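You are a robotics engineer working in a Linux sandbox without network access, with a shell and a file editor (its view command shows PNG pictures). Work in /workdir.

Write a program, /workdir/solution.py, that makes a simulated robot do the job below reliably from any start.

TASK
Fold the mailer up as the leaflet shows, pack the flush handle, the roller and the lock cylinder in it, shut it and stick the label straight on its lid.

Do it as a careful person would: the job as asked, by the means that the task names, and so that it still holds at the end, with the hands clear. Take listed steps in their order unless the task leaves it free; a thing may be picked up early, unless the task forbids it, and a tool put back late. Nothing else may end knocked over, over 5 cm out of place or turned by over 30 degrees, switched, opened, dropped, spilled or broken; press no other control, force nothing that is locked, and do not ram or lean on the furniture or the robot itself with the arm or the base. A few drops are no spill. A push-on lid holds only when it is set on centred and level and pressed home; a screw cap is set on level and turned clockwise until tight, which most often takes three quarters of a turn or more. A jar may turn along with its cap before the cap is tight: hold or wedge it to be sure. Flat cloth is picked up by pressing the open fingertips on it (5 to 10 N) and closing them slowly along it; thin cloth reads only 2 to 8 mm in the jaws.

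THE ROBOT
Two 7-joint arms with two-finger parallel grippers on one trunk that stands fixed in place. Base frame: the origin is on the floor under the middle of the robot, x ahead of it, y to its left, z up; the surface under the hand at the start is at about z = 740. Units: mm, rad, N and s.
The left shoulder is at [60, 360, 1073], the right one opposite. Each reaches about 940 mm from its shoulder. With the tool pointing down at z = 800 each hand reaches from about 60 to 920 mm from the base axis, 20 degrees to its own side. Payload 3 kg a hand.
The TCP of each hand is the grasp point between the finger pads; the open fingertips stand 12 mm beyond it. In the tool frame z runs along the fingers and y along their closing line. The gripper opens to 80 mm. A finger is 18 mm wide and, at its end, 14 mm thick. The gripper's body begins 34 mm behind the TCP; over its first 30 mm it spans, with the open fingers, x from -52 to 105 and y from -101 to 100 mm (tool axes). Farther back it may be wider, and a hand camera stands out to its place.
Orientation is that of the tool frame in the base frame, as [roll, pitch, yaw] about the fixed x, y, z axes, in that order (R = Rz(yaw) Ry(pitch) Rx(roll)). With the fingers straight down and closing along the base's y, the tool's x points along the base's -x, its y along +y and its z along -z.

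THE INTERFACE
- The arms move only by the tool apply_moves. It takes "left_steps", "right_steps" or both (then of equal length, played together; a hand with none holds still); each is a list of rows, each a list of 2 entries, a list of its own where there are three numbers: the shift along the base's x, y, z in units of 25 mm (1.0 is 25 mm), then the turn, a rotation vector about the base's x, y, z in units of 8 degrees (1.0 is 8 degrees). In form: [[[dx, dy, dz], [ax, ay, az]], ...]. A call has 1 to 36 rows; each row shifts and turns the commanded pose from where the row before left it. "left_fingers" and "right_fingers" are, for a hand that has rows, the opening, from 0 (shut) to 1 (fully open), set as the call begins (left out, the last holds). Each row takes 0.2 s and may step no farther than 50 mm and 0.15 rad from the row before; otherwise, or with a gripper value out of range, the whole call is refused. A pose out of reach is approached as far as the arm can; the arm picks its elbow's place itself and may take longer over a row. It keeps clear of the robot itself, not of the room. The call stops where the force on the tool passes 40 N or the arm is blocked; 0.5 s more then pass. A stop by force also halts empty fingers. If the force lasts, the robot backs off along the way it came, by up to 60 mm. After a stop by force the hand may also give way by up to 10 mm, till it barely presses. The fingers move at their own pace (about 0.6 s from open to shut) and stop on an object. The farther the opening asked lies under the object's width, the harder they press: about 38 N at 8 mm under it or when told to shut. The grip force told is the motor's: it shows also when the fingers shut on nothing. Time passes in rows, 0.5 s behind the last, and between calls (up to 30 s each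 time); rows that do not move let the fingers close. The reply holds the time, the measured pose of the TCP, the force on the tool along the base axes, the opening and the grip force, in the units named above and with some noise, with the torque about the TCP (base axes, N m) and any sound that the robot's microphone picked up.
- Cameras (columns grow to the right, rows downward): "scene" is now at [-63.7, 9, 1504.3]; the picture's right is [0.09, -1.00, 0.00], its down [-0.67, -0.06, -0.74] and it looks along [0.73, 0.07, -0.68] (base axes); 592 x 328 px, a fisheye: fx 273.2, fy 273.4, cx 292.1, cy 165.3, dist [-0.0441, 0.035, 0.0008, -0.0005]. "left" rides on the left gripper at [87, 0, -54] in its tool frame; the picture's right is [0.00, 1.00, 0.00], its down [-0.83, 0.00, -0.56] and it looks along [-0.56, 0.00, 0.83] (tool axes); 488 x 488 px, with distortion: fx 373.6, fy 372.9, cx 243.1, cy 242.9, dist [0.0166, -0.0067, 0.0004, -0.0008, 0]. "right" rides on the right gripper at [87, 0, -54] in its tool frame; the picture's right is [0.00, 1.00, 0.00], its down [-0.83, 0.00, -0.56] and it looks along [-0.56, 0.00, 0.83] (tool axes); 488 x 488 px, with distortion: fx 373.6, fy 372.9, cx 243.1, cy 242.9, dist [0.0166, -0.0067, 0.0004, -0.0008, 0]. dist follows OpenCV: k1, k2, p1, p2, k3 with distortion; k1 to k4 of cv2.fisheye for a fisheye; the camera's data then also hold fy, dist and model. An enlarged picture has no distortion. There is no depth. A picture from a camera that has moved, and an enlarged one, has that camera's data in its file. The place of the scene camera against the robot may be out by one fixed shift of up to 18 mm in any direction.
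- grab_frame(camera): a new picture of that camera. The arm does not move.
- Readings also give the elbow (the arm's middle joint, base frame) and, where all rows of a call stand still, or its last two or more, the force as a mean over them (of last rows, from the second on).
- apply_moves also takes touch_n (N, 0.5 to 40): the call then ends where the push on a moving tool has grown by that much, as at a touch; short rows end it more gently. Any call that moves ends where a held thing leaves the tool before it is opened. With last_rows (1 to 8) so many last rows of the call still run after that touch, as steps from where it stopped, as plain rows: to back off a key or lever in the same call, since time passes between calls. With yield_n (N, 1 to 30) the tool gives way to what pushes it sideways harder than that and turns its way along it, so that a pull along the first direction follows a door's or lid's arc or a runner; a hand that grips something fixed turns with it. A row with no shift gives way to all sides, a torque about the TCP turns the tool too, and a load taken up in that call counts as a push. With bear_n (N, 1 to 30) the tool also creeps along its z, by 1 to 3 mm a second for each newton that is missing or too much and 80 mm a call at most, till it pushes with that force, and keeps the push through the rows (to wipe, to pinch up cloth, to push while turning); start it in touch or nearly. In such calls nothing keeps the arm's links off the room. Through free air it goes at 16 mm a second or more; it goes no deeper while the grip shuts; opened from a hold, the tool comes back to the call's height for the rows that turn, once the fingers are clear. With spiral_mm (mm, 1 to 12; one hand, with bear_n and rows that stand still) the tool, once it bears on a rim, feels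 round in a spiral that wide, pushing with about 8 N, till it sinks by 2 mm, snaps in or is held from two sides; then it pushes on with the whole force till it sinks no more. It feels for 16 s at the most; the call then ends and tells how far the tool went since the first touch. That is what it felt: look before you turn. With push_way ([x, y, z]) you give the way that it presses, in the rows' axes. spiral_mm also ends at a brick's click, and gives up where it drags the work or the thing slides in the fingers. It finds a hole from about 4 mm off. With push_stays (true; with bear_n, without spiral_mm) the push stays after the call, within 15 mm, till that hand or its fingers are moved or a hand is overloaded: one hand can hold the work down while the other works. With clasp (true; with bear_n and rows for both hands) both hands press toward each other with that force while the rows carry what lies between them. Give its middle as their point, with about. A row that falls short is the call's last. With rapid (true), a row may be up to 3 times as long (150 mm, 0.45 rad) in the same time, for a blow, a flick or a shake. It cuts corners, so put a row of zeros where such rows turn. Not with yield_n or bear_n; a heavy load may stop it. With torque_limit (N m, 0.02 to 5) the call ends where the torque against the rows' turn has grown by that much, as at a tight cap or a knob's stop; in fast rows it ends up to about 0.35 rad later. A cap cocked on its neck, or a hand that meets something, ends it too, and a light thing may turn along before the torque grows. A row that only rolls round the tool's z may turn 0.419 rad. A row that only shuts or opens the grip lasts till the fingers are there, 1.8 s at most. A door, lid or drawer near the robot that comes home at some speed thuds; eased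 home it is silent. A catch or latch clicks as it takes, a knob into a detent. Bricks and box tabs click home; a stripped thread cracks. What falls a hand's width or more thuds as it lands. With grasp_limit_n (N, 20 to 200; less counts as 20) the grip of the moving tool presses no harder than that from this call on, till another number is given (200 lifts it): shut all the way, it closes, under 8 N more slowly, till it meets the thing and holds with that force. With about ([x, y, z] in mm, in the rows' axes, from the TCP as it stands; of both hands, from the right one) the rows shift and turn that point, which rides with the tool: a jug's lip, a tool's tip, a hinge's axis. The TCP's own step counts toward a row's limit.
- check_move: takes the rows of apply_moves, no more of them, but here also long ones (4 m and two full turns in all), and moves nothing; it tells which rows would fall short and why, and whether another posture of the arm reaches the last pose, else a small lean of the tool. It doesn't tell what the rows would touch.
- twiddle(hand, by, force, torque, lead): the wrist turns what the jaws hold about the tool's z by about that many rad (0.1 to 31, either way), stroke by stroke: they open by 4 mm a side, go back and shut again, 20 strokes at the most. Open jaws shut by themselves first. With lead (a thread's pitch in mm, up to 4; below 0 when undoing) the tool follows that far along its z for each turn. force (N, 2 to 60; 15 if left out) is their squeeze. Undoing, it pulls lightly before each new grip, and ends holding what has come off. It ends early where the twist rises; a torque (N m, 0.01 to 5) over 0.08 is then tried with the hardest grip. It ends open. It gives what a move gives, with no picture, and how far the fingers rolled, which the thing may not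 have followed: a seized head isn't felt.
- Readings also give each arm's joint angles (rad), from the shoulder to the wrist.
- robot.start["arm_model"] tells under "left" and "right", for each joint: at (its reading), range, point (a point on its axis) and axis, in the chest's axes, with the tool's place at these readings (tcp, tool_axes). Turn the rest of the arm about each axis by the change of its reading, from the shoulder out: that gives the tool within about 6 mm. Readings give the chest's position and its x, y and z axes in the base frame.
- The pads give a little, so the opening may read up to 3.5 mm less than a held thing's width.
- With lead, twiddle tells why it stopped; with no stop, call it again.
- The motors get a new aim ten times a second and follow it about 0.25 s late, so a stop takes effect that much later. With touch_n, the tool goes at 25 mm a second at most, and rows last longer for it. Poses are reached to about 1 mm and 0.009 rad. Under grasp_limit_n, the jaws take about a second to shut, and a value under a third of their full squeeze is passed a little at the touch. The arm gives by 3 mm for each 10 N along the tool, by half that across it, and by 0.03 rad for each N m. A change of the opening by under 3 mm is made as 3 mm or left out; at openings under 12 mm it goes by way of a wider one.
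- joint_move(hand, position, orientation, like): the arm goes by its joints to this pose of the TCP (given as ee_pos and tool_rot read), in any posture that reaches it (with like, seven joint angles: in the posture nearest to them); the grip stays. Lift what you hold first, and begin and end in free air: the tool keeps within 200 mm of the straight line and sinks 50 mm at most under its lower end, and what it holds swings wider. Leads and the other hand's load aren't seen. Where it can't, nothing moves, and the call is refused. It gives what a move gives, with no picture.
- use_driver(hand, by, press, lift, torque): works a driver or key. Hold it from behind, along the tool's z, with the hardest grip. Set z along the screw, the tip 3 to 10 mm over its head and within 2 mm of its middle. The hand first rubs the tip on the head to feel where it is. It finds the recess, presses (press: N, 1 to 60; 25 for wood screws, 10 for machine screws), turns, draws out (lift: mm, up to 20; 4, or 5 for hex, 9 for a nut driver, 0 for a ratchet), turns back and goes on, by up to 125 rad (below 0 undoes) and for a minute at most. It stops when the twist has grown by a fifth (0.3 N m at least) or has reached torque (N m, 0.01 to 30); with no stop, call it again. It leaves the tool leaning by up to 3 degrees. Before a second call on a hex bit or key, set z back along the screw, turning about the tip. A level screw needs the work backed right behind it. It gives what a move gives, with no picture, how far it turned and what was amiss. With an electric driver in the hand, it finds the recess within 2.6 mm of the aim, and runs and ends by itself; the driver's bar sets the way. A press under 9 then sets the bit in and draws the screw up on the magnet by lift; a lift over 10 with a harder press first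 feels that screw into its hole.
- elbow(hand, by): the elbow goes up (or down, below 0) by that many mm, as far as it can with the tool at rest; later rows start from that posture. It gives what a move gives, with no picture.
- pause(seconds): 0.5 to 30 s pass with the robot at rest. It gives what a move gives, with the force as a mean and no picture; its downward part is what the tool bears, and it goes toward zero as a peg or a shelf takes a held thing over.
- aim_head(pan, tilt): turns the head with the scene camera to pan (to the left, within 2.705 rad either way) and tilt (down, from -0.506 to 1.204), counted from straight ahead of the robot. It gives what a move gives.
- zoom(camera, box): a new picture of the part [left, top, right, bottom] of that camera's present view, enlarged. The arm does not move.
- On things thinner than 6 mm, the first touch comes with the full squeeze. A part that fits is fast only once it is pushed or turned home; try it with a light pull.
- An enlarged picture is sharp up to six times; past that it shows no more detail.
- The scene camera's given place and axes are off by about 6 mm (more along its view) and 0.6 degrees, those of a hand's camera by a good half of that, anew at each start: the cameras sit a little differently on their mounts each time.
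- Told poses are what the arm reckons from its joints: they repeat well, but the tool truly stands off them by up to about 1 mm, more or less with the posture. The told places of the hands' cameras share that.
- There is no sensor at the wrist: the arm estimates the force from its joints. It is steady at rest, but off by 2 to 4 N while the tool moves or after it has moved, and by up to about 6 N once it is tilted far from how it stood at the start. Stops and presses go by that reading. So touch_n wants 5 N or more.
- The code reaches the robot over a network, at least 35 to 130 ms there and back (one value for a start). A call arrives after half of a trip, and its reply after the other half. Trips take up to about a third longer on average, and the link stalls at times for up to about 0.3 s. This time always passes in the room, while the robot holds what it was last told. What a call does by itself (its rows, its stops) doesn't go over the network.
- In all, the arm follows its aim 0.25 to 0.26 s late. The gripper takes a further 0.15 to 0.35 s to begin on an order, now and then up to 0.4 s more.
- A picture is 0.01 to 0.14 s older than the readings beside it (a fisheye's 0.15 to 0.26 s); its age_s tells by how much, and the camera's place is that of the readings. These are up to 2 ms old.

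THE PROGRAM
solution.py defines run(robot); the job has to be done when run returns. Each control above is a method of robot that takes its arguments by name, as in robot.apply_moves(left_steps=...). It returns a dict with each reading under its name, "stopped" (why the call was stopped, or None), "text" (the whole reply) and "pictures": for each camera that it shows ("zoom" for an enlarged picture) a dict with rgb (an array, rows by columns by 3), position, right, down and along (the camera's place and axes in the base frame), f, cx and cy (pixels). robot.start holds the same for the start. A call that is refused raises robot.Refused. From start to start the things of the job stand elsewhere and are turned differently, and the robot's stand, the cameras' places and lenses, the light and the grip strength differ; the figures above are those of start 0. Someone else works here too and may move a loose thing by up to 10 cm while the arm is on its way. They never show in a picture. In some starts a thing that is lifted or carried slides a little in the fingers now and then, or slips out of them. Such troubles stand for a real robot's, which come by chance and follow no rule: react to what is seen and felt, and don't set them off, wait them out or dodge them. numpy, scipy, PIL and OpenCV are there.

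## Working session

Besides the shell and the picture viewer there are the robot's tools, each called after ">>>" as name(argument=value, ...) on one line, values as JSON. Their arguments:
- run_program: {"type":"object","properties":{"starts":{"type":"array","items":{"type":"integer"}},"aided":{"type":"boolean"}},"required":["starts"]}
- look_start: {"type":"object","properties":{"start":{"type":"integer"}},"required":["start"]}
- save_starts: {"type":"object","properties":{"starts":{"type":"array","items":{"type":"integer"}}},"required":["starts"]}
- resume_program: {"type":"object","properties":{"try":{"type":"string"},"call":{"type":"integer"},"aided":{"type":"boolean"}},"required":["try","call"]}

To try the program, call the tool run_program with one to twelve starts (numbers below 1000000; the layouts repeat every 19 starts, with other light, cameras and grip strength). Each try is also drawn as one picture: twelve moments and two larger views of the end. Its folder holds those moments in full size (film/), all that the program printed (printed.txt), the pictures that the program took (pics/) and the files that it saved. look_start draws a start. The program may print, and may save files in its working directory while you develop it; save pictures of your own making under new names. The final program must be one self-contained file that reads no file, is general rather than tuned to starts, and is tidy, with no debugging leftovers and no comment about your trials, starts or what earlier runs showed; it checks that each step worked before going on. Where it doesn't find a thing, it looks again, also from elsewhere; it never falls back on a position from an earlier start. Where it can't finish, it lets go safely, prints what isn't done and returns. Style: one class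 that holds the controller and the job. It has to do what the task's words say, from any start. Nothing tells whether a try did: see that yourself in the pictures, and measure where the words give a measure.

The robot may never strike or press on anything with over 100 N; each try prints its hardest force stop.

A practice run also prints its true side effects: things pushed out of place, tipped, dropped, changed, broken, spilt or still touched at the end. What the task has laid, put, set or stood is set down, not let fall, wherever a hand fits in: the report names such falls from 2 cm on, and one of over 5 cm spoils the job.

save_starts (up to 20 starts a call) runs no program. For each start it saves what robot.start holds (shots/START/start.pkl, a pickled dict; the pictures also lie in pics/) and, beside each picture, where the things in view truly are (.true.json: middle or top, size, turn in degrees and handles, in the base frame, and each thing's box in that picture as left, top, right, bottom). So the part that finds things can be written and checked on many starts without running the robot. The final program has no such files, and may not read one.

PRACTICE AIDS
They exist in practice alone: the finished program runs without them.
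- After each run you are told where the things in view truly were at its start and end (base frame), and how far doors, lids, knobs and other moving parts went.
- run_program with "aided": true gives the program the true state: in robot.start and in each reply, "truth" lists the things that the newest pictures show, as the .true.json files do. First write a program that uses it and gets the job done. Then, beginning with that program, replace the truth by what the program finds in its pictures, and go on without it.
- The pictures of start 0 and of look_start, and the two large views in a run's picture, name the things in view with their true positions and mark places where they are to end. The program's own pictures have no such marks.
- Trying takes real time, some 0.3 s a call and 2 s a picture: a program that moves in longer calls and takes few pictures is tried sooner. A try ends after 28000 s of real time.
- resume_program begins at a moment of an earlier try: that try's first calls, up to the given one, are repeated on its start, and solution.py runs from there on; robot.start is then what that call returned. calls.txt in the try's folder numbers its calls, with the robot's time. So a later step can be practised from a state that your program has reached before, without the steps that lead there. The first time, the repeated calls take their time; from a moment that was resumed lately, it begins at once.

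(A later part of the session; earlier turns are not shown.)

```bash
cd /workdir && cat src/e_open.py
```

```text
    # ---- taking stock

    def view_from(self, hand, target, rot, distance):
        """A picture by a hand's camera that looks at a point from a distance."""
        self.travel({hand: at(target, rot, CAMERA_PLACE + distance * CAMERA_VIEW)})
        return self.picture(hand)

    def survey(self):
        """Find the flat blank, and measure on it how the three cameras sit on their mounts."""
        mounts = {(hand, i): 3.5 if i < 3 else 0.35 for hand in HANDS for i in range(6)}
        head = {('scene', i): 20 if i < 3 else 0.8 for i in range(6)}
        place = {'x': 10, 'y': 10, 'yaw': 4}
        self.state.update(dict.fromkeys([*mounts, *head], 0.0))
        self.take(self.robot.aim_head(pan=-0.1, tilt=0.95))
        self.park(*HANDS)
        self.overview = self.picture('scene')
        self.learn_tint(self.overview)
        found = self.search_mailer(self.overview, range(0, 360, 5))
        views = []
        for hand in HANDS:
            for roll in (-55, 55):
                self.work_in(*self.placed([0, 50, 0], self.mailer_place())[:2], -90)
                views.append(self.view_from(hand, (0, 0, 0), turn('z', roll * SIDE[hand]) * turn('x', -20) * ACROSS, 420))
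                if roll < 0:
                    self.learn_tint(views[-1])
                    found = self.search_mailer(views[-1], self.state['yaw'] + (vec(-4, 0, 4) if found else np.arange(0, 360, 5)))
            self.park(hand)
        self.fit(views, {**place, **mounts}, (14, 8, 4, 2))
        true = dict(self.state)
        views.append(self.mailer_picture(70))
        self.search_mailer(views[-1], [true['yaw']])
        shift = vec(true['x'] - self.state['x'], true['y'] - self.state['y'], 0) @ views[-1]['axes']
        self.state = {**true, **{('scene', i): shift[i] for i in range(3)}}
        self.fit(views[-1:], head, (14, 8, 4))
        self.fit(views, {**place, **mounts, **head}, (3, 2, 2))
        if min(self.fit([view], {'x': 0.1}, (3,)) for view in views) < 0.6:
            raise Trouble('the pictures do not agree on the blank')
        self.learn_backdrop(self.table_picture())

    def look(self, changed=(), more=()):
        """Measure where the mailer is and how it is folded, with more pictures if there are any."""
        before = dict(self.state)
        if self.measure([self.mailer_picture(), *more], changed) < 0.62:
            self.search_mailer(self.mailer_picture(160), before['yaw'] + np.arange(-45, 46, 3))
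            self.state.update({name: before[name] for name in CREASES})
            if self.measure([self.mailer_picture(), *more], changed) < 0.45:
                self.state = before
                raise Trouble('the mailer does not look as it should')
        self.work_on_mailer()

    def unmoved(self):
        """Whether the mailer is where it was, as far as a new picture shows it."""
        before, place = dict(self.state), self.mailer_place()
        view = self.mailer_picture()
        pixels = project(self.corrected(view), rim_points(panel_frames(self.state)))[0]
        if sample(np.uint8(view['hidden']), pixels[None]).mean() > 0.8:
            return True
        share = self.fit([view], {'x': 5, 'y': 5, 'yaw': 2}, (10, 5, 3))
        drift = apart(self.mailer_place(), place)
        self.state = before
        return share > 0.55 and drift < 5

    def approach(self, paths, jaws=None):
        """Travel to the mailer; unless another hand holds it, see that it is still there."""
        self.travel(paths, jaws)
        if all(hand in paths or self.parked(hand) for hand in HANDS) and not self.unmoved():
            place = self.mailer_place()
            self.park(*paths)
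            self.look()
            if apart(self.mailer_place(), place) > 15:
                raise Trouble('the mailer has been moved')
            self.travel(paths)

    def table_picture(self):
        return self.picture('scene', corners((220, -620, TABLE), (840, 440, TABLE)))

    def seek(self, name, find, hand):
        """Look for a thing with the head's camera, then with a hand's from several places."""
        self.park(*HANDS)
        place = find(self.table_picture())
        for x, y in ((450, 320), (680, 320), (500, 0)):
            if place is None:
                point, rot = self.to_work((vec(x, -SIDE[hand] * y, TABLE), turn('y', 20) * NEUTRAL))
                place = find(self.view_from(hand, point, rot, 420))
                self.park(hand)
        if place is None:
            raise Trouble(f'the {name} is not in sight')
        return place

    def seek_label(self):
        self.label = self.seek('label', partial(self.find_label, height=LABEL_HEIGHT), 'right')

    def seek_item(self, name):
        self.items[name] = self.seek(name, partial(self.find_item, name=name, likely=self.open_ground()), 'left')

    def find_things(self):
        """Find the label and the items, and map the free part of the table."""
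        self.seek_label()
        self.overview = self.picture('scene')
        self.map_table(self.overview)
        for name in ITEMS:
            self.seek_item(name)
        self.map_table(self.overview)

    def open_ground(self):
        """The spots in the left arm's reach where an item may lie: on the free table or in its small gaps."""
        feeder = np.zeros(MAP.shape[:2], np.uint8)
        self.paint(feeder, self.placed(corners((-70, -55, 0), (70, 110, 0)), self.label))
        in_reach = np.linalg.norm(MAP - self.arms['left']['point'][0][:2], axis=-1) < 810
        return (self.room > -22) & (MAP[..., 0] > self.edge) & in_reach & (feeder == 0)

    # ---- making room

    def make_room(self):
        """Clear the blank's way, and turn it so that its lid points away from the robot."""
        self.find_things()
        way, self.work = self.plan_places()
        self.clear_way(way, self.work)
        self.slide_blank(way)
        if apart(self.mailer_place(), way[-1]) > 20:
            raise Trouble('the blank did not get to its place')

    def hand_room(self, pose):
        """How far a hand that works low down keeps from the things that must stay."""
        position, rot = pose
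        return self.least(self.head_room, position + rot.apply(HAND_POINTS))

    def best_place(self, places, needs, cost):
        """Of places for the mailer, a cheap one that leaves room for it and the hands."""
        def worth(place):
            room = min(self.least(self.room, self.placed(BLANK_POINTS, place)),
                       self.least(self.head_room, self.placed(needs, place)))
            return 20 * min(room, 10) - cost(place)
        return max(places, key=worth)

    def plan_places(self):
        """Choose where the first fold is made, where the rest, and the blank's way there."""
        start = self.mailer_place()
        front = self.edge + 84
        places = [vec(x, y, -90) for x in np.arange(front, max(front, 475) + 1, 10) for y in range(-200, 141, 10)]
        work = self.best_place(places, WORK_LANES, lambda p: abs(p[0] - 458) + 0.5 * abs(p[1] + 18))
        places = [vec(max(work[0] + dx, front), y, yaw) for dx in (-40, 0, 40) for y in range(-160, 171, 10)
                  for yaw in range(-120, -59, 10)]
        if abs(wrap(start[2] + 90)) < 30 and start[0] > work[0] - 45:
            places.append(start)
        stage = self.best_place(places, SQUEEZE_LANES, lambda p: 0.5 * (
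            np.linalg.norm(p[:2] - work[:2]) + 3 * abs(p[2] + 90) + 120 * (p is not start)))
        if stage is start:
            return [start], work
        first, last = (vec(*self.placed(PIVOT, place)[:2], place[2]) for place in (start, stage))
        last[2] = first[2] + wrap(last[2] - first[2])
        vias = [first[:2] + (dx, dy) for dx in range(-120, 121, 20) for dy in range(-120, 161, 20)]
        ways = [[first, last]] + [[first, vec(*via, first[2]), vec(*via, last[2]), last]
                                  for via in vias if via[0] > self.edge + 130]

        def worth(way):
            room = np.array([self.least(self.room, self.placed(BLANK_POINTS, p)) for p in self.along(way)])
            length = np.linalg.norm(np.diff(way, axis=0)[:, :2], axis=1).sum()
            return 20 * min(room.min(), room[0], 14) + 20 * np.minimum(room, 14).mean() - 0.3 * length

        return self.along(max(ways, key=worth)), work

    def along(self, way):
        """The places of the blank as its pivot goes through some places, in short steps."""
        steps = [way[0]]
        for start, end in zip(way, way[1:]):
            count = int(np.ceil(max(np.linalg.norm((end - start)[:2]) / 20, abs(end[2] - start[2]) / 5)))
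            steps += list(np.linspace(start, end, count + 1)[1:])
        return [vec(*self.placed(-PIVOT, step)[:2], step[2]) for step in steps]

    def grasps(self, name, place, lean=0):
        """The two ways to take an item at a place, in the base frame, the easier for the wrist first."""
        _, lengthwise, offset = GRIPS[name]
        poses = []
        for half in (0, 180):
            camera = turn('z', place[2] + half + 90 * lengthwise).apply([1, 0, 0])
            poses.append(at(vec(*place[:2], TABLE + 5 + lean / 18) + offset * camera,
                            axes(sin(lean) * camera - (0, 0, cos(lean)), camera)))
        return sorted(poses, key=lambda pose: pose[1].apply([1, 0, 0]) @ vec(1, -1, 0))

    def grasp_room(self, name, pose):
        """How far the hand that takes an item keeps from the other things."""
        half = min(GRIPS[name][0] + 16, 80) / 2
        fingers = pose[0] + pose[1].apply([(x, s * y, 0) for x in (-10, 0, 10)
                                          for y in (half, half + 8, half + 16) for s in (-1, 1)])
        gaps = [self.hand_room(pose)]
        for other, place in self.items.items():
            if other != name:
                local = turn('z', -place[2]).apply(fingers - (*place[:2], 0))[:, :2]
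                gaps.append((np.abs(local) - item_extent(other)).max(1).min())
        return min(gaps)

    def item_room(self, field, name, place):
        x, y = item_extent(name)
        return self.least(field, self.placed([(u, v, 0) for u in (-x, 0, x) for v in (-y, y)], place))

    def cramped(self, name):
        """Whether an item lies too near the shoulder for an upright hand."""
        return all(np.linalg.norm(self.from_shoulder('left', pose)) < 325 for pose in self.grasps(name, self.items[name]))

    def clear_way(self, way, work):
        """Move aside the items that lie where the blank or the hands will pass."""
        taken = np.zeros(MAP.shape[:2], np.uint8)
        for place in way + list(np.linspace(way[-1], vec(*work[:2], way[-1][2] + wrap(work[2] - way[-1][2])), 6)):
            self.paint(taken, self.placed(BLANK, place))
        self.paint(taken, self.placed(corners((-295, -25, 0), (295, 25, 0)), way[-1]))
        for low, high in (((-300, -45), (300, 30)), ((-215, 0), (215, 190)), ((-150, -215), (150, 0))):
            self.paint(taken, self.placed(corners((*low, 0), (*high, 0)), work))
        self.off_way = CELL * cv2.distanceTransform(1 - taken, cv2.DIST_L2, 5)

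        def handiness(name):
            room = max(self.grasp_room(name, pose) for pose in self.grasps(name, self.items[name]))
            return min(room, 10) + 0.01 * self.items[name][0]

        for _ in range(2 * len(ITEMS)):
            blocking = [name for name, place in self.items.items() if self.item_room(self.off_way, name, place) < 10]
            if not blocking:
                return
            self.set_aside(max(blocking, key=handiness))
        raise Trouble('items are still in the way of the blank')

    def spare_place(self, name, lean):
        """A place for an item that is out of the way and easy to take it from."""
        def spine(item, place):
            return self.placed([(u * item_extent(item)[0], 0, 0) for u in (-1, 0, 1)], place)

        def worth(place):
            off_way = self.item_room(self.off_way, name, place)
            if min(off_way, self.item_room(self.room, name, place) + 6) < 14:
                return -np.inf
            poses = [self.grasps(name, place, angle)[0] for angle in (0, lean)]
            stretches = [np.linalg.norm(self.from_shoulder('left', pose)) for pose in poses]
            gap = np.linalg.norm(spine(name, place)[:, None] - others, axis=-1).min()
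            return (8 * min(self.grasp_room(name, poses[0]), 12) + 8 * min(gap, 75) + 3 * min(off_way, 30)
                    - 5 * max(390 - min(stretches), max(stretches) - 670, 0)
                    - 0.2 * np.linalg.norm(place[:2] - self.items[name][:2]))

        others = np.concatenate([spine(*item) for item in self.items.items() if item[0] != name])
        return max((vec(x, y, yaw) for x in np.arange(self.edge + 40, 800, 20)
                    for y in np.arange(self.work[1], 460, 15) for yaw in range(0, 180, 30)), key=worth)

    def locate(self, name):
        """Find an item anew with the left hand's camera; returns how far off it was."""
        before = self.items[name]
        near = np.interp(np.linalg.norm(MAP - before[:2], axis=-1), (0, 125, 135), (1, 0.8, 0))
        place = self.find_item(self.picture('left'), name, near * self.open_ground())
        if place is None:
            self.seek_item(name)
            return np.inf
        self.items[name] = place
        return max(np.linalg.norm((place - before)[:2]), abs(wrap((place - before)[2], 180)))

    def pick(self, name, onward, lean=0):
        """Take an item off the table with the left hand, which then is to go on along a path."""
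        width = GRIPS[name][0]
        opening = min(width + 16, 80)

        def path(pose):
            return [back(pose, 100), pose, *onward(pose)]

        def nearest():
            return min(map(self.to_work, self.grasps(name, self.items[name], lean)),
                       key=lambda pose: (pose[1] * self.now('left')[1].inv()).magnitude())

        for _ in range(6):
            grasp = max(self.grasps(name, self.items[name], lean), key=lambda pose: (
                min(self.grasp_room(name, pose), 2) + 10 * self.best_ease('left', path(self.to_work(pose)))))
            self.travel({'left': path(self.to_work(grasp))}, {'left': opening})
            if self.locate(name) > 15:
                continue
            self.move({'left': back(nearest(), 40)})
            if self.locate(name) > 10:
                continue
            pose = nearest()
            self.move({'left': back(pose, 20)}, step=20)
            if self.move({'left': pose}, step=8, strict=False):
                self.move(jaws={'left': 0}, wait=3)
                if abs(self.opening('left') - width) < 3 or abs(self.opening('left') - 2 * item_extent(name)[1]) < 9:
                    self.taken = pose
                    return self.carry([shifted(pose, dz=30)], 15)
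            self.let_go('left', opening, 60)
        raise Trouble(f'the {name} could not be taken')

    def carry(self, path, step=25):
        self.move({'left': path}, step=step, spin=0.1)
        if self.opening('left') < 10:
            raise Trouble('the item slipped out of the fingers')

    def set_down(self, pose):
        """Lower the item in hand until it is there or touches something."""
        self.move({'left': pose}, step=8, strict=False, touch_n=12)
        if self.now('left')[0][2] > pose[0][2] + 22:
            raise Trouble('something is in the way of the item')
        self.taken = None

    def set_aside(self, name):
        lean = 35 * self.cramped(name)
        place = self.spare_place(name, lean)
        goal = self.to_work(self.grasps(name, place, lean)[0])

        def onward(pose):
            return self.route('left', shifted(pose, dz=30), shifted(goal, dz=30), 28)

        self.pick(name, onward, lean)
        self.carry(onward(self.taken))
        self.set_down(shifted(goal, dz=1))
        self.items[name] = place
        self.let_go('left', min(GRIPS[name][0] + 16, 80), 95)
        self.locate(name)

    def cage_pose(self, place, corner, roll, gap=0.0, dz=1.2):
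        """Shut fingertips in a corner between an ear and a side flap of the blank at a place."""
        half = np.abs(turn('z', roll).as_matrix()[:2, :2]) @ (14, 9) - 1.5 * abs(sin(2 * roll))
        point = (corner[0] * (156 + half[0] + gap), corner[1] * (57.5 + half[1] + gap), dz)
        return self.seen_from(place, at(point, turn('z', roll) * ACROSS))

    def cages(self, way):
        """Ways to hold the blank by two opposite corners and how far each takes it, the best first."""
        options = []
        for corner in itertools.product((-1, 1), repeat=2):
            line = np.degrees(np.arctan2(70 * corner[1], 168 * corner[0]))
            places = list(itertools.takewhile(lambda place: abs(wrap(place[2] + line - 90)) < 73, way))
            grips, eases = {}, {}
            for hand, own in zip(HANDS, (corner, (-corner[0], -corner[1]))):
                grips[hand] = [(own, roll) for roll in range(0, 360, 45)]
                eases[hand] = np.zeros((len(grips[hand]), len(places)))
                for row, grip in zip(eases[hand], grips[hand]):
                    path = list(itertools.takewhile(lambda pose: self.hand_room(self.to_base(pose)) > 4,
                                                    (self.cage_pose(place, *grip) for place in places)))
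                    if len(path) > 1:
                        row[:len(path)] = np.max([self.eases(hand, path, posture) for posture in POSTURES[:3]], 0)
                        row -= 0.15 * abs(sin(2 * grip[1]))
            for last in range(1, len(places)):
                ease = min(*(eases[hand][:, last].max() for hand in HANDS), 0.85)
                if ease > 0.25 and (last % 3 == 0 or last == len(places) - 1):
                    options.append((last / (len(way) - 1) + 0.3 * (last == len(way) - 1) + 2 * ease, last,
                                    {hand: grips[hand][eases[hand][:, last].argmax()] for hand in HANDS}))
        return [option[1:] for option in sorted(options, key=lambda option: -option[0])]

    def slide_blank(self, way):
        """Slide the flat blank along its way, caught between the fingertips of both hands."""
        def poses(places, gap, dz=1.2):
            return {hand: [self.cage_pose(place, *grips[hand], gap, dz) for place in places] for hand in HANDS}

        self.park(*HANDS)
        self.look()
        while len(way) > 1:
            if apart(self.mailer_place(), way[0]) > 25:
                raise Trouble('the blank is off its way')
            way = [self.mailer_place(), *way[1:]]
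            for last, grips in self.cages(way)[:8]:
                paths = {hand: poses(way[:1], 6, 60)[hand] + poses(way[:last + 1], 0)[hand] for hand in HANDS}
                if all(self.suit(*pair) for pair in paths.items()) and self.can_reach(paths):
                    break
            else:
                raise Trouble('the hands cannot get round the blank')
            self.approach(paths, dict.fromkeys(HANDS, 0))
            self.move(poses([self.mailer_place()], 6, 10), step=20)
            self.move(poses([self.mailer_place()], 6), step=4)
            self.move(poses([self.mailer_place()], 2), step=4)
            self.move(poses(way[1:last + 1], 2), step=10, spin=0.06, wait=1)
            way = way[last:]
            self.move(poses(way[:1], 7), step=4)
            self.move(poses(way[:1], 7, 60), step=20)
            self.state.update(x=way[0][0], y=way[0][1], yaw=wrap(way[0][2]))
            self.park(*HANDS)
            self.look()
```

```bash
cd /workdir && cat src/f_fold.py src/z_dev.py; cat build.py ed.py lg.sh ms.sh
```

```text
    # ---- folding the tray

    def pinch(self, hand, path, opening=36, distance=70):
        """Come at a panel along the fingers and shut them on it, at the first pose of a path."""
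        path = listed(path)
        self.approach({hand: [back(path[0], distance), *path]}, {hand: opening})
        self.move({hand: path[0]}, step=20)
        self.move(jaws={hand: 0}, wait=2)
        self.check_grip(hand)

    def check_grip(self, *hands):
        if not all(0.8 < self.opening(hand) < 9 for hand in hands):
            raise Trouble('the card is not in the fingers')

    def overbend(self, hand, there, home, hold, opening=36, distance=70):
        """Pinch a panel, bend it too far, hold it so for some rows, and lead it to where it rests."""
        self.pinch(hand, there + home, opening, distance)
        self.move({hand: there[1:]}, wait=hold)
        self.check_grip(hand)
        self.move({hand: home}, wait=1)
        self.let_go(hand, 28, distance)

    def raise_flap(self, hand, name):
        """Bend up one of two opposite flaps.

        The back of a finger presses on the flap's edge and lifts it by friction, while the other
        hand stems against the push: at the other flap's edge, or holding it if it stands already.
        Once the flap stays a little off the table, the finger goes under it for the rest.
        """
        length, y, top, opening, last_tilt, lean = FLAPS[name]
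        crease, other = PANELS[f'right {name}'][1][0], OTHER[hand]
        lean_rot = turn('x', -lean) * ACROSS
        flat = self.state[f'{other} {name}'] < 45

        def finger(side, x, z, tilt=0):
            s = SIDE[side]
            return at((s * x, y, z + 4), turn('y', s * tilt) * lean_rot,
                      (-5 * np.sign(lean), s * (opening / 2 + 14), 8))

        def overlap(angle):
            return np.interp(angle, (0, 20, 33, 45, 60, 90), (4.2, 3.9, 3.4, 2.3, 1.5, 1))

        def arc(angle):
            if angle < 90:
                return finger(hand, crease + length * cos(angle) + 1.5 * sin(angle) - overlap(angle),
                              max(length * sin(angle) - np.interp(angle, (45, 60), (8, 11)), 0.7))
            return finger(hand, crease + (length - 12) * cos(angle) + 1.5 * sin(angle) - 1,
                          1.5 + (length - 12) * sin(angle) - 1.5 * cos(angle), min(angle - 90, last_tilt))

        def strut(angle):
            return finger(hand, crease + (length - 4.2) * cos(angle), 0.7 + (length - 4.2) * sin(angle))

        def brace(by):
            if flat:
                return finger(other, crease + length - by, 0.7)
            return at((SIDE[other] * (crease - by), y + 2, 14), lean_rot)

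        start = np.clip(self.state[f'{hand} {name}'], 10, 75)
        near = shifted(arc(start), SIDE[hand] * 12)
        paths = {hand: [shifted(near, dz=11), near, arc(45), arc(top)],
                 other: [shifted(brace(-8), dz=11) if flat else back(brace(0), 60), brace(0)]}
        self.approach(paths, {hand: opening, other: opening if flat else 36})
        self.move({hand: near, other: brace(-7 * flat)}, step=3 if flat else 12)
        if not flat:
            self.move(jaws={other: 0}, wait=2)
            self.check_grip(other)
        if start < 12:
            self.move({hand: strut(0), other: brace(4.2)}, step=3, wait=1)
            self.move({hand: [strut(angle) for angle in (8, 16, 24, 32)]}, step=4, wait=1)
            self.move({hand: [shifted(near, dz=22), near], other: brace(0)}, step=6)
        for angles, step, wait in (((10,), 3, 1), ((20, 26, 33, 39, 45, 52, 60, 75, 90), 4, 0),
                                   (np.linspace(90, top, 8)[1:], 8, 50), (np.linspace(top, 100, 5)[1:], 12, 0)):
            angles = np.maximum(angles, start)
            self.move({hand: [arc(angle) for angle in angles], other: [brace(overlap(angle)) for angle in angles]},
                      step=step, wait=wait)
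        self.state.update({f'{hand} {name}': 88, **({f'{hand} top': 6} if name == 'inner' else {})})
        self.move({hand: [finger(hand, crease + 12, length), finger(hand, crease + 20, 100)]}, step=12)
        self.let_go(other, max(opening, 24), 70)

    def rock_forward(self):
        """Carry the blank to its place by the inner walls, and press it down on its front wall.

        It is stood on that wall's edge, so that the push goes through the fingers and doesn't
        twist it in them. As it rises it is moved away from the trunk, which would cramp the wrists.
        """
        start, bent = self.mailer_place(), max(self.state['front'], 0)
        work = vec(*self.work[:2], start[2] + wrap(self.work[2] - start[2]))

        def grips(tilt=0.0, slope=0.0, lift=0.0, place=work):
            share = np.interp(tilt, (20, 70), (0, 1))
            shift = (share * np.clip(work[1], -40, 40), share * (max(510, self.edge + 122) - work[0]) - 59 * (1 - cos(slope)),
                     59 * sin(slope) - 1.5 * (1 - cos(slope)) + lift)
            poses = [shifted(about((vec(s * 175.5, 25, 42), turn('x', -52) * ACROSS), FRONT_CREASE, turn('x', tilt)), *shift)
                     for s in SIDE.values()]
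            return [self.seen_from(place, pose) for pose in poses]

        def paths(pairs):
            return dict(zip(HANDS, map(list, zip(*pairs))))

        carry = [grips(lift=4, place=place) for place in np.linspace(start, work, 5)]
        rise = [grips(tilt, max(tilt - bent, 0), 7) for tilt in np.linspace(0, 72, 10)[1:]]
        press = [grips(*angles, -0.5) for angles in np.linspace((72, 72 - bent), (85, 0), 13)]
        home = [grips(tilt, 0, -min(0.5, tilt / 40)) for tilt in np.linspace(85, 0, 18)[1:]]
        above = [back(pose, 45) for pose in grips(place=start)]
        self.approach(paths([above, *carry, *rise, *press, *home]), dict.fromkeys(HANDS, 36))
        self.move(paths([grips(place=start)]), step=20)
        self.move(jaws=dict.fromkeys(HANDS, 0), wait=2)
        self.check_grip(*HANDS)
        self.move(paths(carry), step=20, spin=0.05)
        self.state.update(x=work[0], y=work[1], yaw=wrap(work[2]))
        self.move(paths(rise), step=25)
        self.move(paths(press), step=6, wait=50)
        self.state['front'] = 47
        self.move(paths(home), step=15, wait=1)
        self.move(jaws=dict.fromkeys(HANDS, 30), wait=2, loose=True)
        self.move(paths([grips(lift=70)]), step=20)

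    def far_hand(self):
        """The hand whose arm is less cramped at the mailer's front."""
        return 'left' if self.state['y'] < 0 else 'right'

    def bend_front_wall(self):
        """Pinch the front wall by its top edge and bend it inward as far as the hand can go."""
        hand = self.far_hand()
        x = -SIDE[hand] * np.clip(100 - abs(self.state['y']), 30, 70)

        def pose(angle):
            up = vec(0, -cos(angle), sin(angle))
            return at(FRONT_CREASE + (x, 0, 0) + 40.5 * up, axes(-up, (SIDE[hand], 0, 0)))

        self.overbend(hand, [pose(angle) for angle in np.linspace(max(self.state['front'], 55), 126, 12)],
                      [pose(angle) for angle in np.linspace(126, 76, 8)[1:]], 120, distance=35)
        self.state['front'] = 74

    def hold_handle(self, hand):
        """Hold the blank down by an inner wall, in a posture that also suits rolling that side up."""
        s = SIDE[hand]
        grip = about((vec(s * 175.5, 0, 42), ACROSS), (s * 175.2, 0, 2), turn('y', s * 12))
        self.pinch(hand, [about(grip, BACK_CREASE, turn('x', -self.state['tilt'])),
                          (vec(s * 150, -8, 50), turn('y', s * 38) * ACROSS), (vec(s * 104, -8, 36), ACROSS)], 44, 60)
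        self.move({hand: grip}, step=8)
        self.state.update({f'{hand} inner': 72, 'back': self.state['back'] + self.state['tilt'], 'tilt': 0})

    def hold_front(self, hand, x=68, z=50, lean=30):
        self.pinch(hand, (vec(SIDE[hand] * x, -57.5, z), turn('y', SIDE[hand] * lean) * ALONG[hand]), 30, 60)

    @staticmethod
    def on_ear(hand, end, wall, ear, height, out, slant, dz=0.0):
        """A pinch on an ear (end -1: front, 1: back) while its wall and it stand at these angles."""
        s = SIDE[hand]
        up, inward = vec(0, end * cos(wall), sin(wall)), vec(0, -end * sin(wall), cos(wall))
        along = cos(ear) * vec(s, 0, 0) + sin(ear) * inward
        return (vec(s * 104.8, end * 56.5, 1.5 + dz) + height * up + out * along,
                axes(-cos(slant) * up - sin(slant) * along, cos(slant) * along - sin(slant) * up))

    def crank_front_wall(self):
        """Turn a front ear outward, and use it as a crank to overbend the front wall."""
        hand = self.far_hand()
        start = min(self.state['front'] + 16, 88), self.state[f'{hand} front ear']

        def pose(wall, ear):
            return self.on_ear(hand, -1, wall, ear, 44, 37, 16, -1.0 * (wall > 90))

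        way = [(92, -20), (95, -45), (99, -70), *((wall, -96) for wall in np.linspace(105, 145, 8))]
        self.hold_handle(OTHER[hand])
        self.overbend(hand, [pose(*angles) for angles in [start] + way],
                      [pose(*angles) for angles in way[-2::-1] + [(87, 0), (87, 20), (87, 0)]], 80, 46, 35)
        self.state.update({'front': 84, f'{hand} front ear': 0})
        self.let_go(OTHER[hand], 44, 60)

    def fold_front_ear(self, hand):
        s, wall = SIDE[hand], self.state['front']
        up, inward = vec(0, -cos(wall), sin(wall)), vec(0, sin(wall), cos(wall))

        def pose(angle):
            along = cos(angle) * vec(s, 0, 0) + sin(angle) * inward
            return at(FRONT_CREASE + (s * 104.8, 0, 0) + 39 * along + 27 * up, axes(-up, along))

        self.hold_handle(OTHER[hand])
        self.overbend(hand, [pose(angle) for angle in np.linspace(self.state[f'{hand} front ear'], 138, 20)],
                      [pose(angle) for angle in np.linspace(138, 80, 9)[1:]], 60, distance=50)
        self.state[f'{hand} front ear'] = 80
        self.let_go(OTHER[hand], 44, 60)

    def raise_back_wall(self):
        """Lift the back wall by its left ear, in two grips; the left hand then holds it upright."""
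        def first(wall):
            return self.on_ear('left', 1, wall, self.state['left back ear'], 27, 38, 44, -min(1.5, wall / 13))

        def second(share):
            wall, ear = (self.state[name] + (goal - self.state[name]) * share
                         for name, goal in (('back', 90), ('left back ear', 68)))
            return self.on_ear('left', 1, wall, ear, 35, 43, 10, -5 * min(1, 3 * share))

        if self.state['back'] < 18:
            self.overbend('left', [first(wall) for wall in np.linspace(max(self.state['back'], 0), 61, 9)],
                          [first(wall) for wall in np.linspace(61, 34, 5)[1:]], 40)
            self.state['back'] = 26
            self.park('left')
            self.look(('back',))
        path = [second(share) for share in np.linspace(0, 1, 9)]
        self.pinch('left', path, 36, 35)
        self.move({'left': path[1:]}, wait=2)
        self.check_grip('left')
        self.state.update({'back': 90, 'left back ear': 68})

    def lift_outer_wall(self, hand):
        """With the inner wall in hand, bend the outer wall up so that a finger fits under it."""
        s = SIDE[hand]

        def pose(wall, handle, pull=0.0):
            x = 108.3 + 59 * cos(wall) + 6.9 * cos(wall + 6) + 40.5 * cos(handle) - pull
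            z = 1.5 + 59 * sin(wall) + 6.9 * sin(wall + 6) + 40.5 * sin(handle)
            return vec(s * x, 0, z), turn('y', s * (90 - handle)) * ACROSS

        self.move({hand: [pose(wall, 78 + 0.48 * wall, min(2, wall / 7.5))
                          for wall in np.linspace(0, 50, 9)[1:]]}, wait=20)
        self.check_grip(hand)
        self.move({hand: [pose(wall, 102) for wall in np.linspace(50, 27, 4)[1:]]})
        self.let_go(hand, 50, 60)
        self.state[f'{hand} outer'] = 25

    def roll_side(self, hand):
        """Push the outer wall upright and squeeze the inner one down over the ears till it clicks."""
        s = SIDE[hand]

        def pose(x, z, tilt, opening):
            return at((s * x, -8, z), turn('y', s * tilt) * ACROSS, (0, -s * opening / 2, 12))

        def under(wall):
            if wall < 52:
                return pose(103.7 + 66 * cos(wall), 66 * sin(wall) - 7.6, 38, 80)
            radius = 56 - (wall - 52) / 7.6
            return pose(108.3 + radius * cos(wall) + 1.5 * sin(wall), 1.5 + radius * sin(wall) - 1.5 * cos(wall), 38, 80)

        start = pose(182, 11, 38, 80)
        above = back(shifted(start, dz=10), 70)
        if self.parked(hand):
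            self.travel({hand: [above, start, pose(110, 24, 0, 12)]}, {hand: 80})
        self.move({hand: above}, {hand: 80})
        self.move({hand: [back(shifted(start, dz=5), 20), start]}, step=15)
        self.move({hand: [under(wall) for wall in np.linspace(27, 90, 12)]}, step=8)
        self.move({hand: pose(110.8, 52, 38, 44)}, {hand: 44}, step=6, wait=2, loose=True)
        self.move({hand: [pose(110.8, 52, 15, 44), pose(110.8, 46, 0, 44)]}, step=6, spin=0.08, loose=True)
        self.clicks = 0
        self.state.update({f'{hand} outer': 50, f'{hand} top': 40})
        for opening, z in ((37, 38), (30, 31), (23, 27), (17, 25), (12, 24)):
            self.move({hand: pose(110.3, z, 0, opening)}, {hand: opening}, wait=2, strict=False, loose=True)
        for push, opening in ((20, 12), *((20, 0), (26, 10), (30, 0), (30, 13)) * 3):
            if self.clicks < 2:
                self.take(self.robot.apply_moves(**{hand + '_steps': [[[0] * 3] * 2] * 10, hand + '_fingers': opening / 80},
                                                 bear_n=push, push_stays=True))
        self.settle(hand)
        if self.clicks:
            self.locked |= {'tilt', 'front', 'back', *(f'{hand} {name}' for name in ('outer', 'top', 'inner', 'front ear', 'back ear'))}
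            self.state.update(dict.fromkeys(self.locked, 89.5), tilt=0)
        self.move({hand: shifted(self.now(hand), dz=8)}, {hand: 24}, wait=2, strict=False)
        self.move({hand: shifted(self.now(hand), dz=65)}, step=20, strict=False)
        self.settle(hand)
        if not self.clicks:
            raise Trouble(f'the {hand} wall did not click home')

    def fold_right_side(self):
        flat = self.state['right outer'] < 15
        (self.hold_handle if flat else self.hold_front)('right')
        self.raise_back_wall()
        if flat:
            self.lift_outer_wall('right')
        else:
            self.let_go('right', 24)
            self.park('right')
        self.roll_side('right')
        self.let_go('left', 30, 60)
        self.state['left back ear'] = 80

    def fold_left_side(self):
        self.hold_front('right')
        if self.state['left outer'] < 15:
            self.hold_handle('left')
            self.lift_outer_wall('left')
        self.roll_side('left')
        self.let_go('right', 24)
        self.move({'left': (vec(-160, -8, 150), turn('y', -20) * ACROSS)})


import pickle, base64, zlib, time, traceback
np.set_printoptions(precision=1, suppress=True, linewidth=200)


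LOG = open('calls.pkl', 'wb'); SEEN = open('seen.pkl', 'wb'); OUT = open('log.txt', 'w'); say = print
def print(*a, **k):
    say(*a, **k, file=OUT, flush=True)
    if a and str(a[0]).startswith(('Trouble', 'Not done')): say(' '.join(map(str, a))[:110])


class Counter:
    def __init__(s, robot, n): s._r = robot; s.n = n; s.truth = {}; s.start = robot.start; s.Refused = robot.Refused; s.upd(robot.start)
    def upd(s, r):
        s.fresh = {t['name']: t for t in r.get('truth') or []}; s.truth.update(s.fresh)
    def __getattr__(s, name):
        def call(**k):
            s.n += 1
            try: r = getattr(s._r, name)(**k)
            except s.Refused as e: print('  [%d] REFUSED' % s.n, name, str(e)[:160]); raise
            if name in ('zoom', 'grab_frame'): s.upd(r)
            elif name != 'check_move': pickle.dump((s.n, name, k, {a: b for a, b in r.items() if a not in ('pictures', 'truth', 'arm_model')}, where()), LOG); LOG.flush()
            if name == 'check_move': s.check = ' '.join('%s: %s' % (h, str(r.get(h + ' hand would fall short'))[:110]) for h in HANDS if r.get(h + ' hand would fall short'))
            return r
        return call


def where(frames=None):
    names = [f for f in (frames or traceback.extract_stack()) if f.name not in ('move', 'run', 'call', 'take', 'where', 'script', 'attempt', '<module>', '<lambda>', 'st', 'act') and f.filename == where.__code__.co_filename]
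    return ' < '.join('%s:%d' % (f.name, f.lineno) for f in names[::-1][:4])
def true_name(n): return 'mailer ' + {'front': 'front wall', 'back': 'back wall', 'tuck': 'tuck flap'}.get(n, n.replace('wing', 'lid wing').replace('outer', 'outer wall').replace('inner', 'inner wall').replace('top', 'wall top'))
def short(n): return n.replace('left ', 'L').replace('right ', 'R').replace('front ear', 'fe').replace('back ear', 'be')


class Dev(MailerJob):
    KEEP = ('state', 'aim', 'table_tint', 'table_light', 'items', 'overview', 'label', 'edge', 'table', 'room', 'head_room', 'off_way', 'origin', 'heading', 'work', 'shown', 'backdrop', 'locked', 'fetched', 'taken', 'hold')
    shown = {}

    def force(s, h): return s.heading.inv().apply(s.reading[h + '_force'])

    def st(s, tag, end='\n'):
        print('  [%d] %s' % (s.robot.n, tag), ' | '.join('%s p%s e%s F%s o%.1f q%s' % (h[0], s.to_work(s.measured(h))[0].round(), s.heading.inv().apply(s.measured(h)[0] - s.aim[h][0]), s.force(h).round(), s.opening(h), s.joints(h)) for h in HANDS if not s.parked(h)), end=end)

    def take(s, r):
        super().take(r)
        if r['stopped']: s.st('STOP ' + r['stopped'][:90] + ' @ ' + where() + '\n       ')
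        for l in r['text'].splitlines():
            if 'short' in l or 'reach' in l: print('  [%d] !' % s.robot.n, l[:200], where())
        if 'heard' in r['text']: print('  [%d]' % s.robot.n, [l for l in r['text'].splitlines() if 'heard' in l][0][:60], where())

    def move(s, paths=None, *a, **k):
        ok = super().move(paths, *a, **k)
        lag = max(np.linalg.norm(s.measured(h)[0] - s.aim[h][0]) for h in HANDS)
        if lag > 14 or VERBOSE: s.st('lag ' + where())
        for h in HANDS:
            if paths and h in paths:
                e = s.follow(h, s.joints(h), [s.measured(h)])[1]
                if e < 0.45: print('  [%d] ease %s %.2f' % (s.robot.n, h, e), s.joints(h), where())
        return ok

    def park_in(s, h, posture):
        super().park_in(h, posture)
        print('  [%d] posture %s %d off %.2f' % (s.robot.n, h, [p is posture for p in POSTURES].index(True), np.abs(s.joints(h) - s.parked_joints(h, posture)).max()))

    def suit(s, h, path):
        r = super().suit(h, path); e = s.ease(h, path)
        if e < 0.7 or not r: print('  [%d] suit %s %.2f' % (s.robot.n, h, e), r, s.to_base(path[0])[0].round(), where())
        return r

    def can_reach(s, p):
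        ok = super().can_reach(p)
        if not ok: print('  [%d] unreachable' % s.robot.n, s.robot.check)
        return ok

    def true_state(s, T=None):
        T = T or s.robot.fresh; out = {n: T[true_name(n)]['now'] for n in CREASES if true_name(n) in T}
        if 'mailer' in T: out.update(x=T['mailer']['centre'][0], y=T['mailer']['centre'][1], yaw=T['mailer']['yaw'], tilt=T['mailer']['tilt'])
        return out

    def picture(s, camera, around=None):
        s.view = super().picture(camera, around); s.view['n'] = s.robot.n
        pickle.dump(dict(view={k: v for k, v in s.view.items() if k not in ('rgb', 'chroma', 'hidden')}, state=dict(s.state), truth=s.robot.fresh, where=where(), items=dict(s.items), locked=set(s.locked), label=s.label,
                         reading={k: v for k, v in s.reading.items() if k not in ('pictures', 'truth', 'arm_model')}, tint=s.table_tint, light=s.table_light), SEEN); SEEN.flush()
        return s.view

    def ang(s, tag='', cams=('scene',)):
        t = {}
        for c in cams: s.robot.grab_frame(camera=c); t.update(s.true_state())
        loc = s.to_work((vec(t['x'], t['y'], TABLE), NEUTRAL))[0][:2] if 'x' in t else ''
        print('  [%d] %s true:' % (s.robot.n, tag), loc, t.get('yaw'), t.get('tilt'), ' '.join('%s=%d' % (short(n), round(t[n])) for n in CREASES if n in t and abs(t[n] - s.shown.get(n, 0)) > 1.5))
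        s.shown = {**s.shown, **t}

    def measure(s, views, changed=()):
        s.share = super().measure(views, changed); return s.share

    def look(s, changed=(), more=()):
        before = dict(s.state); T = dict(s.robot.fresh) if more else {}
        try: super().look(changed, more)
        finally:
            t = s.true_state({**T, **s.robot.fresh})
            if not t:
                print('  [%d] look %.2f' % (s.robot.n, s.share), s.mailer_place(), ' '.join('%s=%d' % (short(n), round(s.state[n])) for n in CREASES if abs(s.state[n] - s.shown.get(n, 0)) > 2.5)); s.shown = dict(s.state)
            else:
                d = [wrap(s.state[k] - t[k]) for k in ('x', 'y', 'yaw')] if 'x' in t else []
                print('  [%d] look %.2f moved%s err%s' % (s.robot.n, s.share, vec(*[wrap(t.get(k, s.state[k]) - before[k]) for k in ('x', 'y', 'yaw')]), np.array(d)), 'tilt%d' % t['tilt'] if t.get('tilt') else '',
                      ' '.join('%s=%d(%+d)' % (short(n), round(t[n]), round(s.state[n] - t[n])) for n in CREASES if n in t and (n in changed or abs(t[n] - s.shown.get(n, 0)) > 3.5 or abs(s.state[n] - t[n]) > 6)))
                s.shown = {**s.shown, **t}

    def unmoved(s):
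        r = super().unmoved()
        if not r: print('  [%d] NOT unmoved' % s.robot.n, s.mailer_place(), [s.true_state().get(k) for k in ('x', 'y', 'yaw')], where())
        return r

    def locate(s, name):
        r = super().locate(name); t = s.robot.truth.get(name)
        if t and (VERBOSE or r > 4 or np.linalg.norm(s.items[name][:2] - t['centre'][:2]) > 7):
            print('  [%d] locate' % s.robot.n, name, s.items[name], 'changed %.0f' % r, 'err', s.items[name][:2] - t['centre'][:2], '%.0f' % wrap(s.items[name][2] - t['yaw'], 180))
        return r

    def in_tray(s, name):
        r = super().in_tray(name); t = s.robot.fresh.get(name)
        print('  [%d] in_tray' % s.robot.n, name, r, t and (s.to_work((vec(*t['centre']), ACROSS))[0], t['tilt'], round(wrap(t['yaw'] - s.state['yaw'], 180))))
        return r

    def find_label(s, view, height, allowed=1):
        r = super().find_label(view, height, allowed); t = s.robot.fresh.get('label')
        print('  [%d] label' % s.robot.n, height, r, t and (t['centre'], t['yaw'], t['tilt'], 'rel %.0f' % wrap(t['yaw'] - s.true_state().get('yaw', 0))), 'mine %.1f' % wrap(r[2] - s.state['yaw']) if r is not None else '')
        return r

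    def lay_label(s): print('  hold', s.hold); super().lay_label()

    def cages(s, way):
        r = super().cages(way); print('  cages', len(way), r[:2]); return r

    def plan_places(s):
        way, work = super().plan_places(); print('  edge', s.edge, 'start', way[0], 'stage', way[-1], 'work', work, len(way)); return way, work

    def spare_place(s, name, lean):
        s.spot = super().spare_place(name, lean); print('  [%d] aside' % s.robot.n, name, s.items[name], s.spot, lean); return s.spot

    def save(s, name):
        d = {k: getattr(s, k) for k in s.KEEP if hasattr(s, k)}
        if d.get('overview'): d['overview'] = {**{k: v for k, v in d['overview'].items() if k not in ('chroma', 'card', 'hidden', 'dark')}, 'rgb': np.zeros(d['overview']['rgb'].shape, np.uint8)}
        d.update(n=s.robot.n, arms=s.arms, chest=s.chest, step=name)
        pickle.dump(d, open('ck_%s.pkl' % name, 'wb'))

    def attempt(s, name, action, goals):
        i = [n for n, _, _ in MailerJob.steps(s)].index(name)
        s.save('%02d' % i); print('%02d %s @%d t=%.0f cpu=%.0f' % (i, name, s.robot.n, s.reading['time'], time.process_time()))
        def act():
            try: action()
            except Trouble as e:
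                print('  [%d] raised at' % s.robot.n, where(traceback.extract_tb(e.__traceback__))); raise
        return super().attempt(name, act, goals)

    def steps(s): return super().steps()[int(getattr(s, 'step', 0)):LAST + 1]


def run(robot):
    d = pickle.loads(zlib.decompress(base64.b64decode(CHECKPOINT))) if CHECKPOINT else {'n': 0}
    c = Counter(robot, d.pop('n'))
    if 'arms' in d: c.start = {**c.start, 'arm_model': d['arms']}
    job = Dev(c); job.__dict__.update(d)
    script(job)
    job.save('%02d' % (LAST + 1)); print('end @%d t=%.0f' % (job.robot.n, job.reading['time']))


def trace(j, cams=('scene',)):
    mv = j.move
    def move(*a, **k):
        ok = mv(*a, **k); j.st('m', ''); j.ang('', cams); return ok
    j.move = move


LAST = 99
def script(j): j.run()
import sys,glob,base64,zlib,pickle
# build.py [run ckname] | build.py final
core=''.join(open(f).read() for f in sorted(glob.glob('/workdir/src/[a-g]_*.py')))
if sys.argv[1:]==['final']: s=core
else:
    ck=''
    if len(sys.argv)>2:
        f=glob.glob('/workdir/runs/%s/ck_%s.pkl'%(sys.argv[1],sys.argv[2]))[0]
        ck=base64.b64encode(zlib.compress(open(f,'rb').read())).decode(); print(f,'call',pickle.load(open(f,'rb'))['n'])
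    s=core+open('/workdir/src/z_dev.py').read()+'\nVERBOSE = False\n'+open('/workdir/exp.py').read()+'\nCHECKPOINT = %r\n'%ck
compile(s,'solution.py','exec'); open('/workdir/solution.py','w').write(s)
import glob
def rep(old,new,count=1):
    hits=[f for f in sorted(glob.glob('/workdir/src/*.py')) if old in open(f).read()]
    assert len(hits)==1 and open(hits[0]).read().count(old)==count,(hits,old[:60])
    s=open(hits[0]).read(); open(hits[0],'w').write(s.replace(old,new))
def block(start,end,new):
    hits=[f for f in sorted(glob.glob('/workdir/src/[a-g]*.py')) if start in open(f).read()]
    assert len(hits)==1,(hits,start)
    s=open(hits[0]).read(); i=s.index(start); j=s.index(end,i+1) if end else len(s)
    open(hits[0],'w').write(s[:i]+new+s[j:])
# lg.sh RUN START [from-step]
sed -n "/^${3:-00} /,\$p" runs/$1_start$2/log.txt | grep -v "^  \[[0-9]*\] posture" | sed 's/:[0-9][0-9][0-9]*//g; s/ (1 is at the shoulder)//; s/; the commanded pose is now.* @/ @/; s/; the commanded pose is now.*//; s/suit < travel < //; s/approach < //' | cut -c1-${W:-190}
export OMP_NUM_THREADS=1 OPENBLAS_NUM_THREADS=1
echo $@ | tr ' ' '\n' | xargs -P2 -I{} sh -c 'python3 mock.py {} 2>&1 | tail -1 | sed "s/^/{}: /"'
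for k in $@; do echo "== $k $(grep edge /tmp/mock/$k/log.txt | head -1) $(grep '  hold' /tmp/mock/$k/log.txt) $(tail -1 /tmp/mock/$k/log.txt)"; grep cages /tmp/mock/$k/log.txt | head -4 | cut -c1-80;  grep " suit " /tmp/mock/$k/log.txt | sed 's/:[0-9]*//g; s/travel < //; s/approach < //; s/pinch < //' | awk '$4<0.45' | cut -c1-110; done
```

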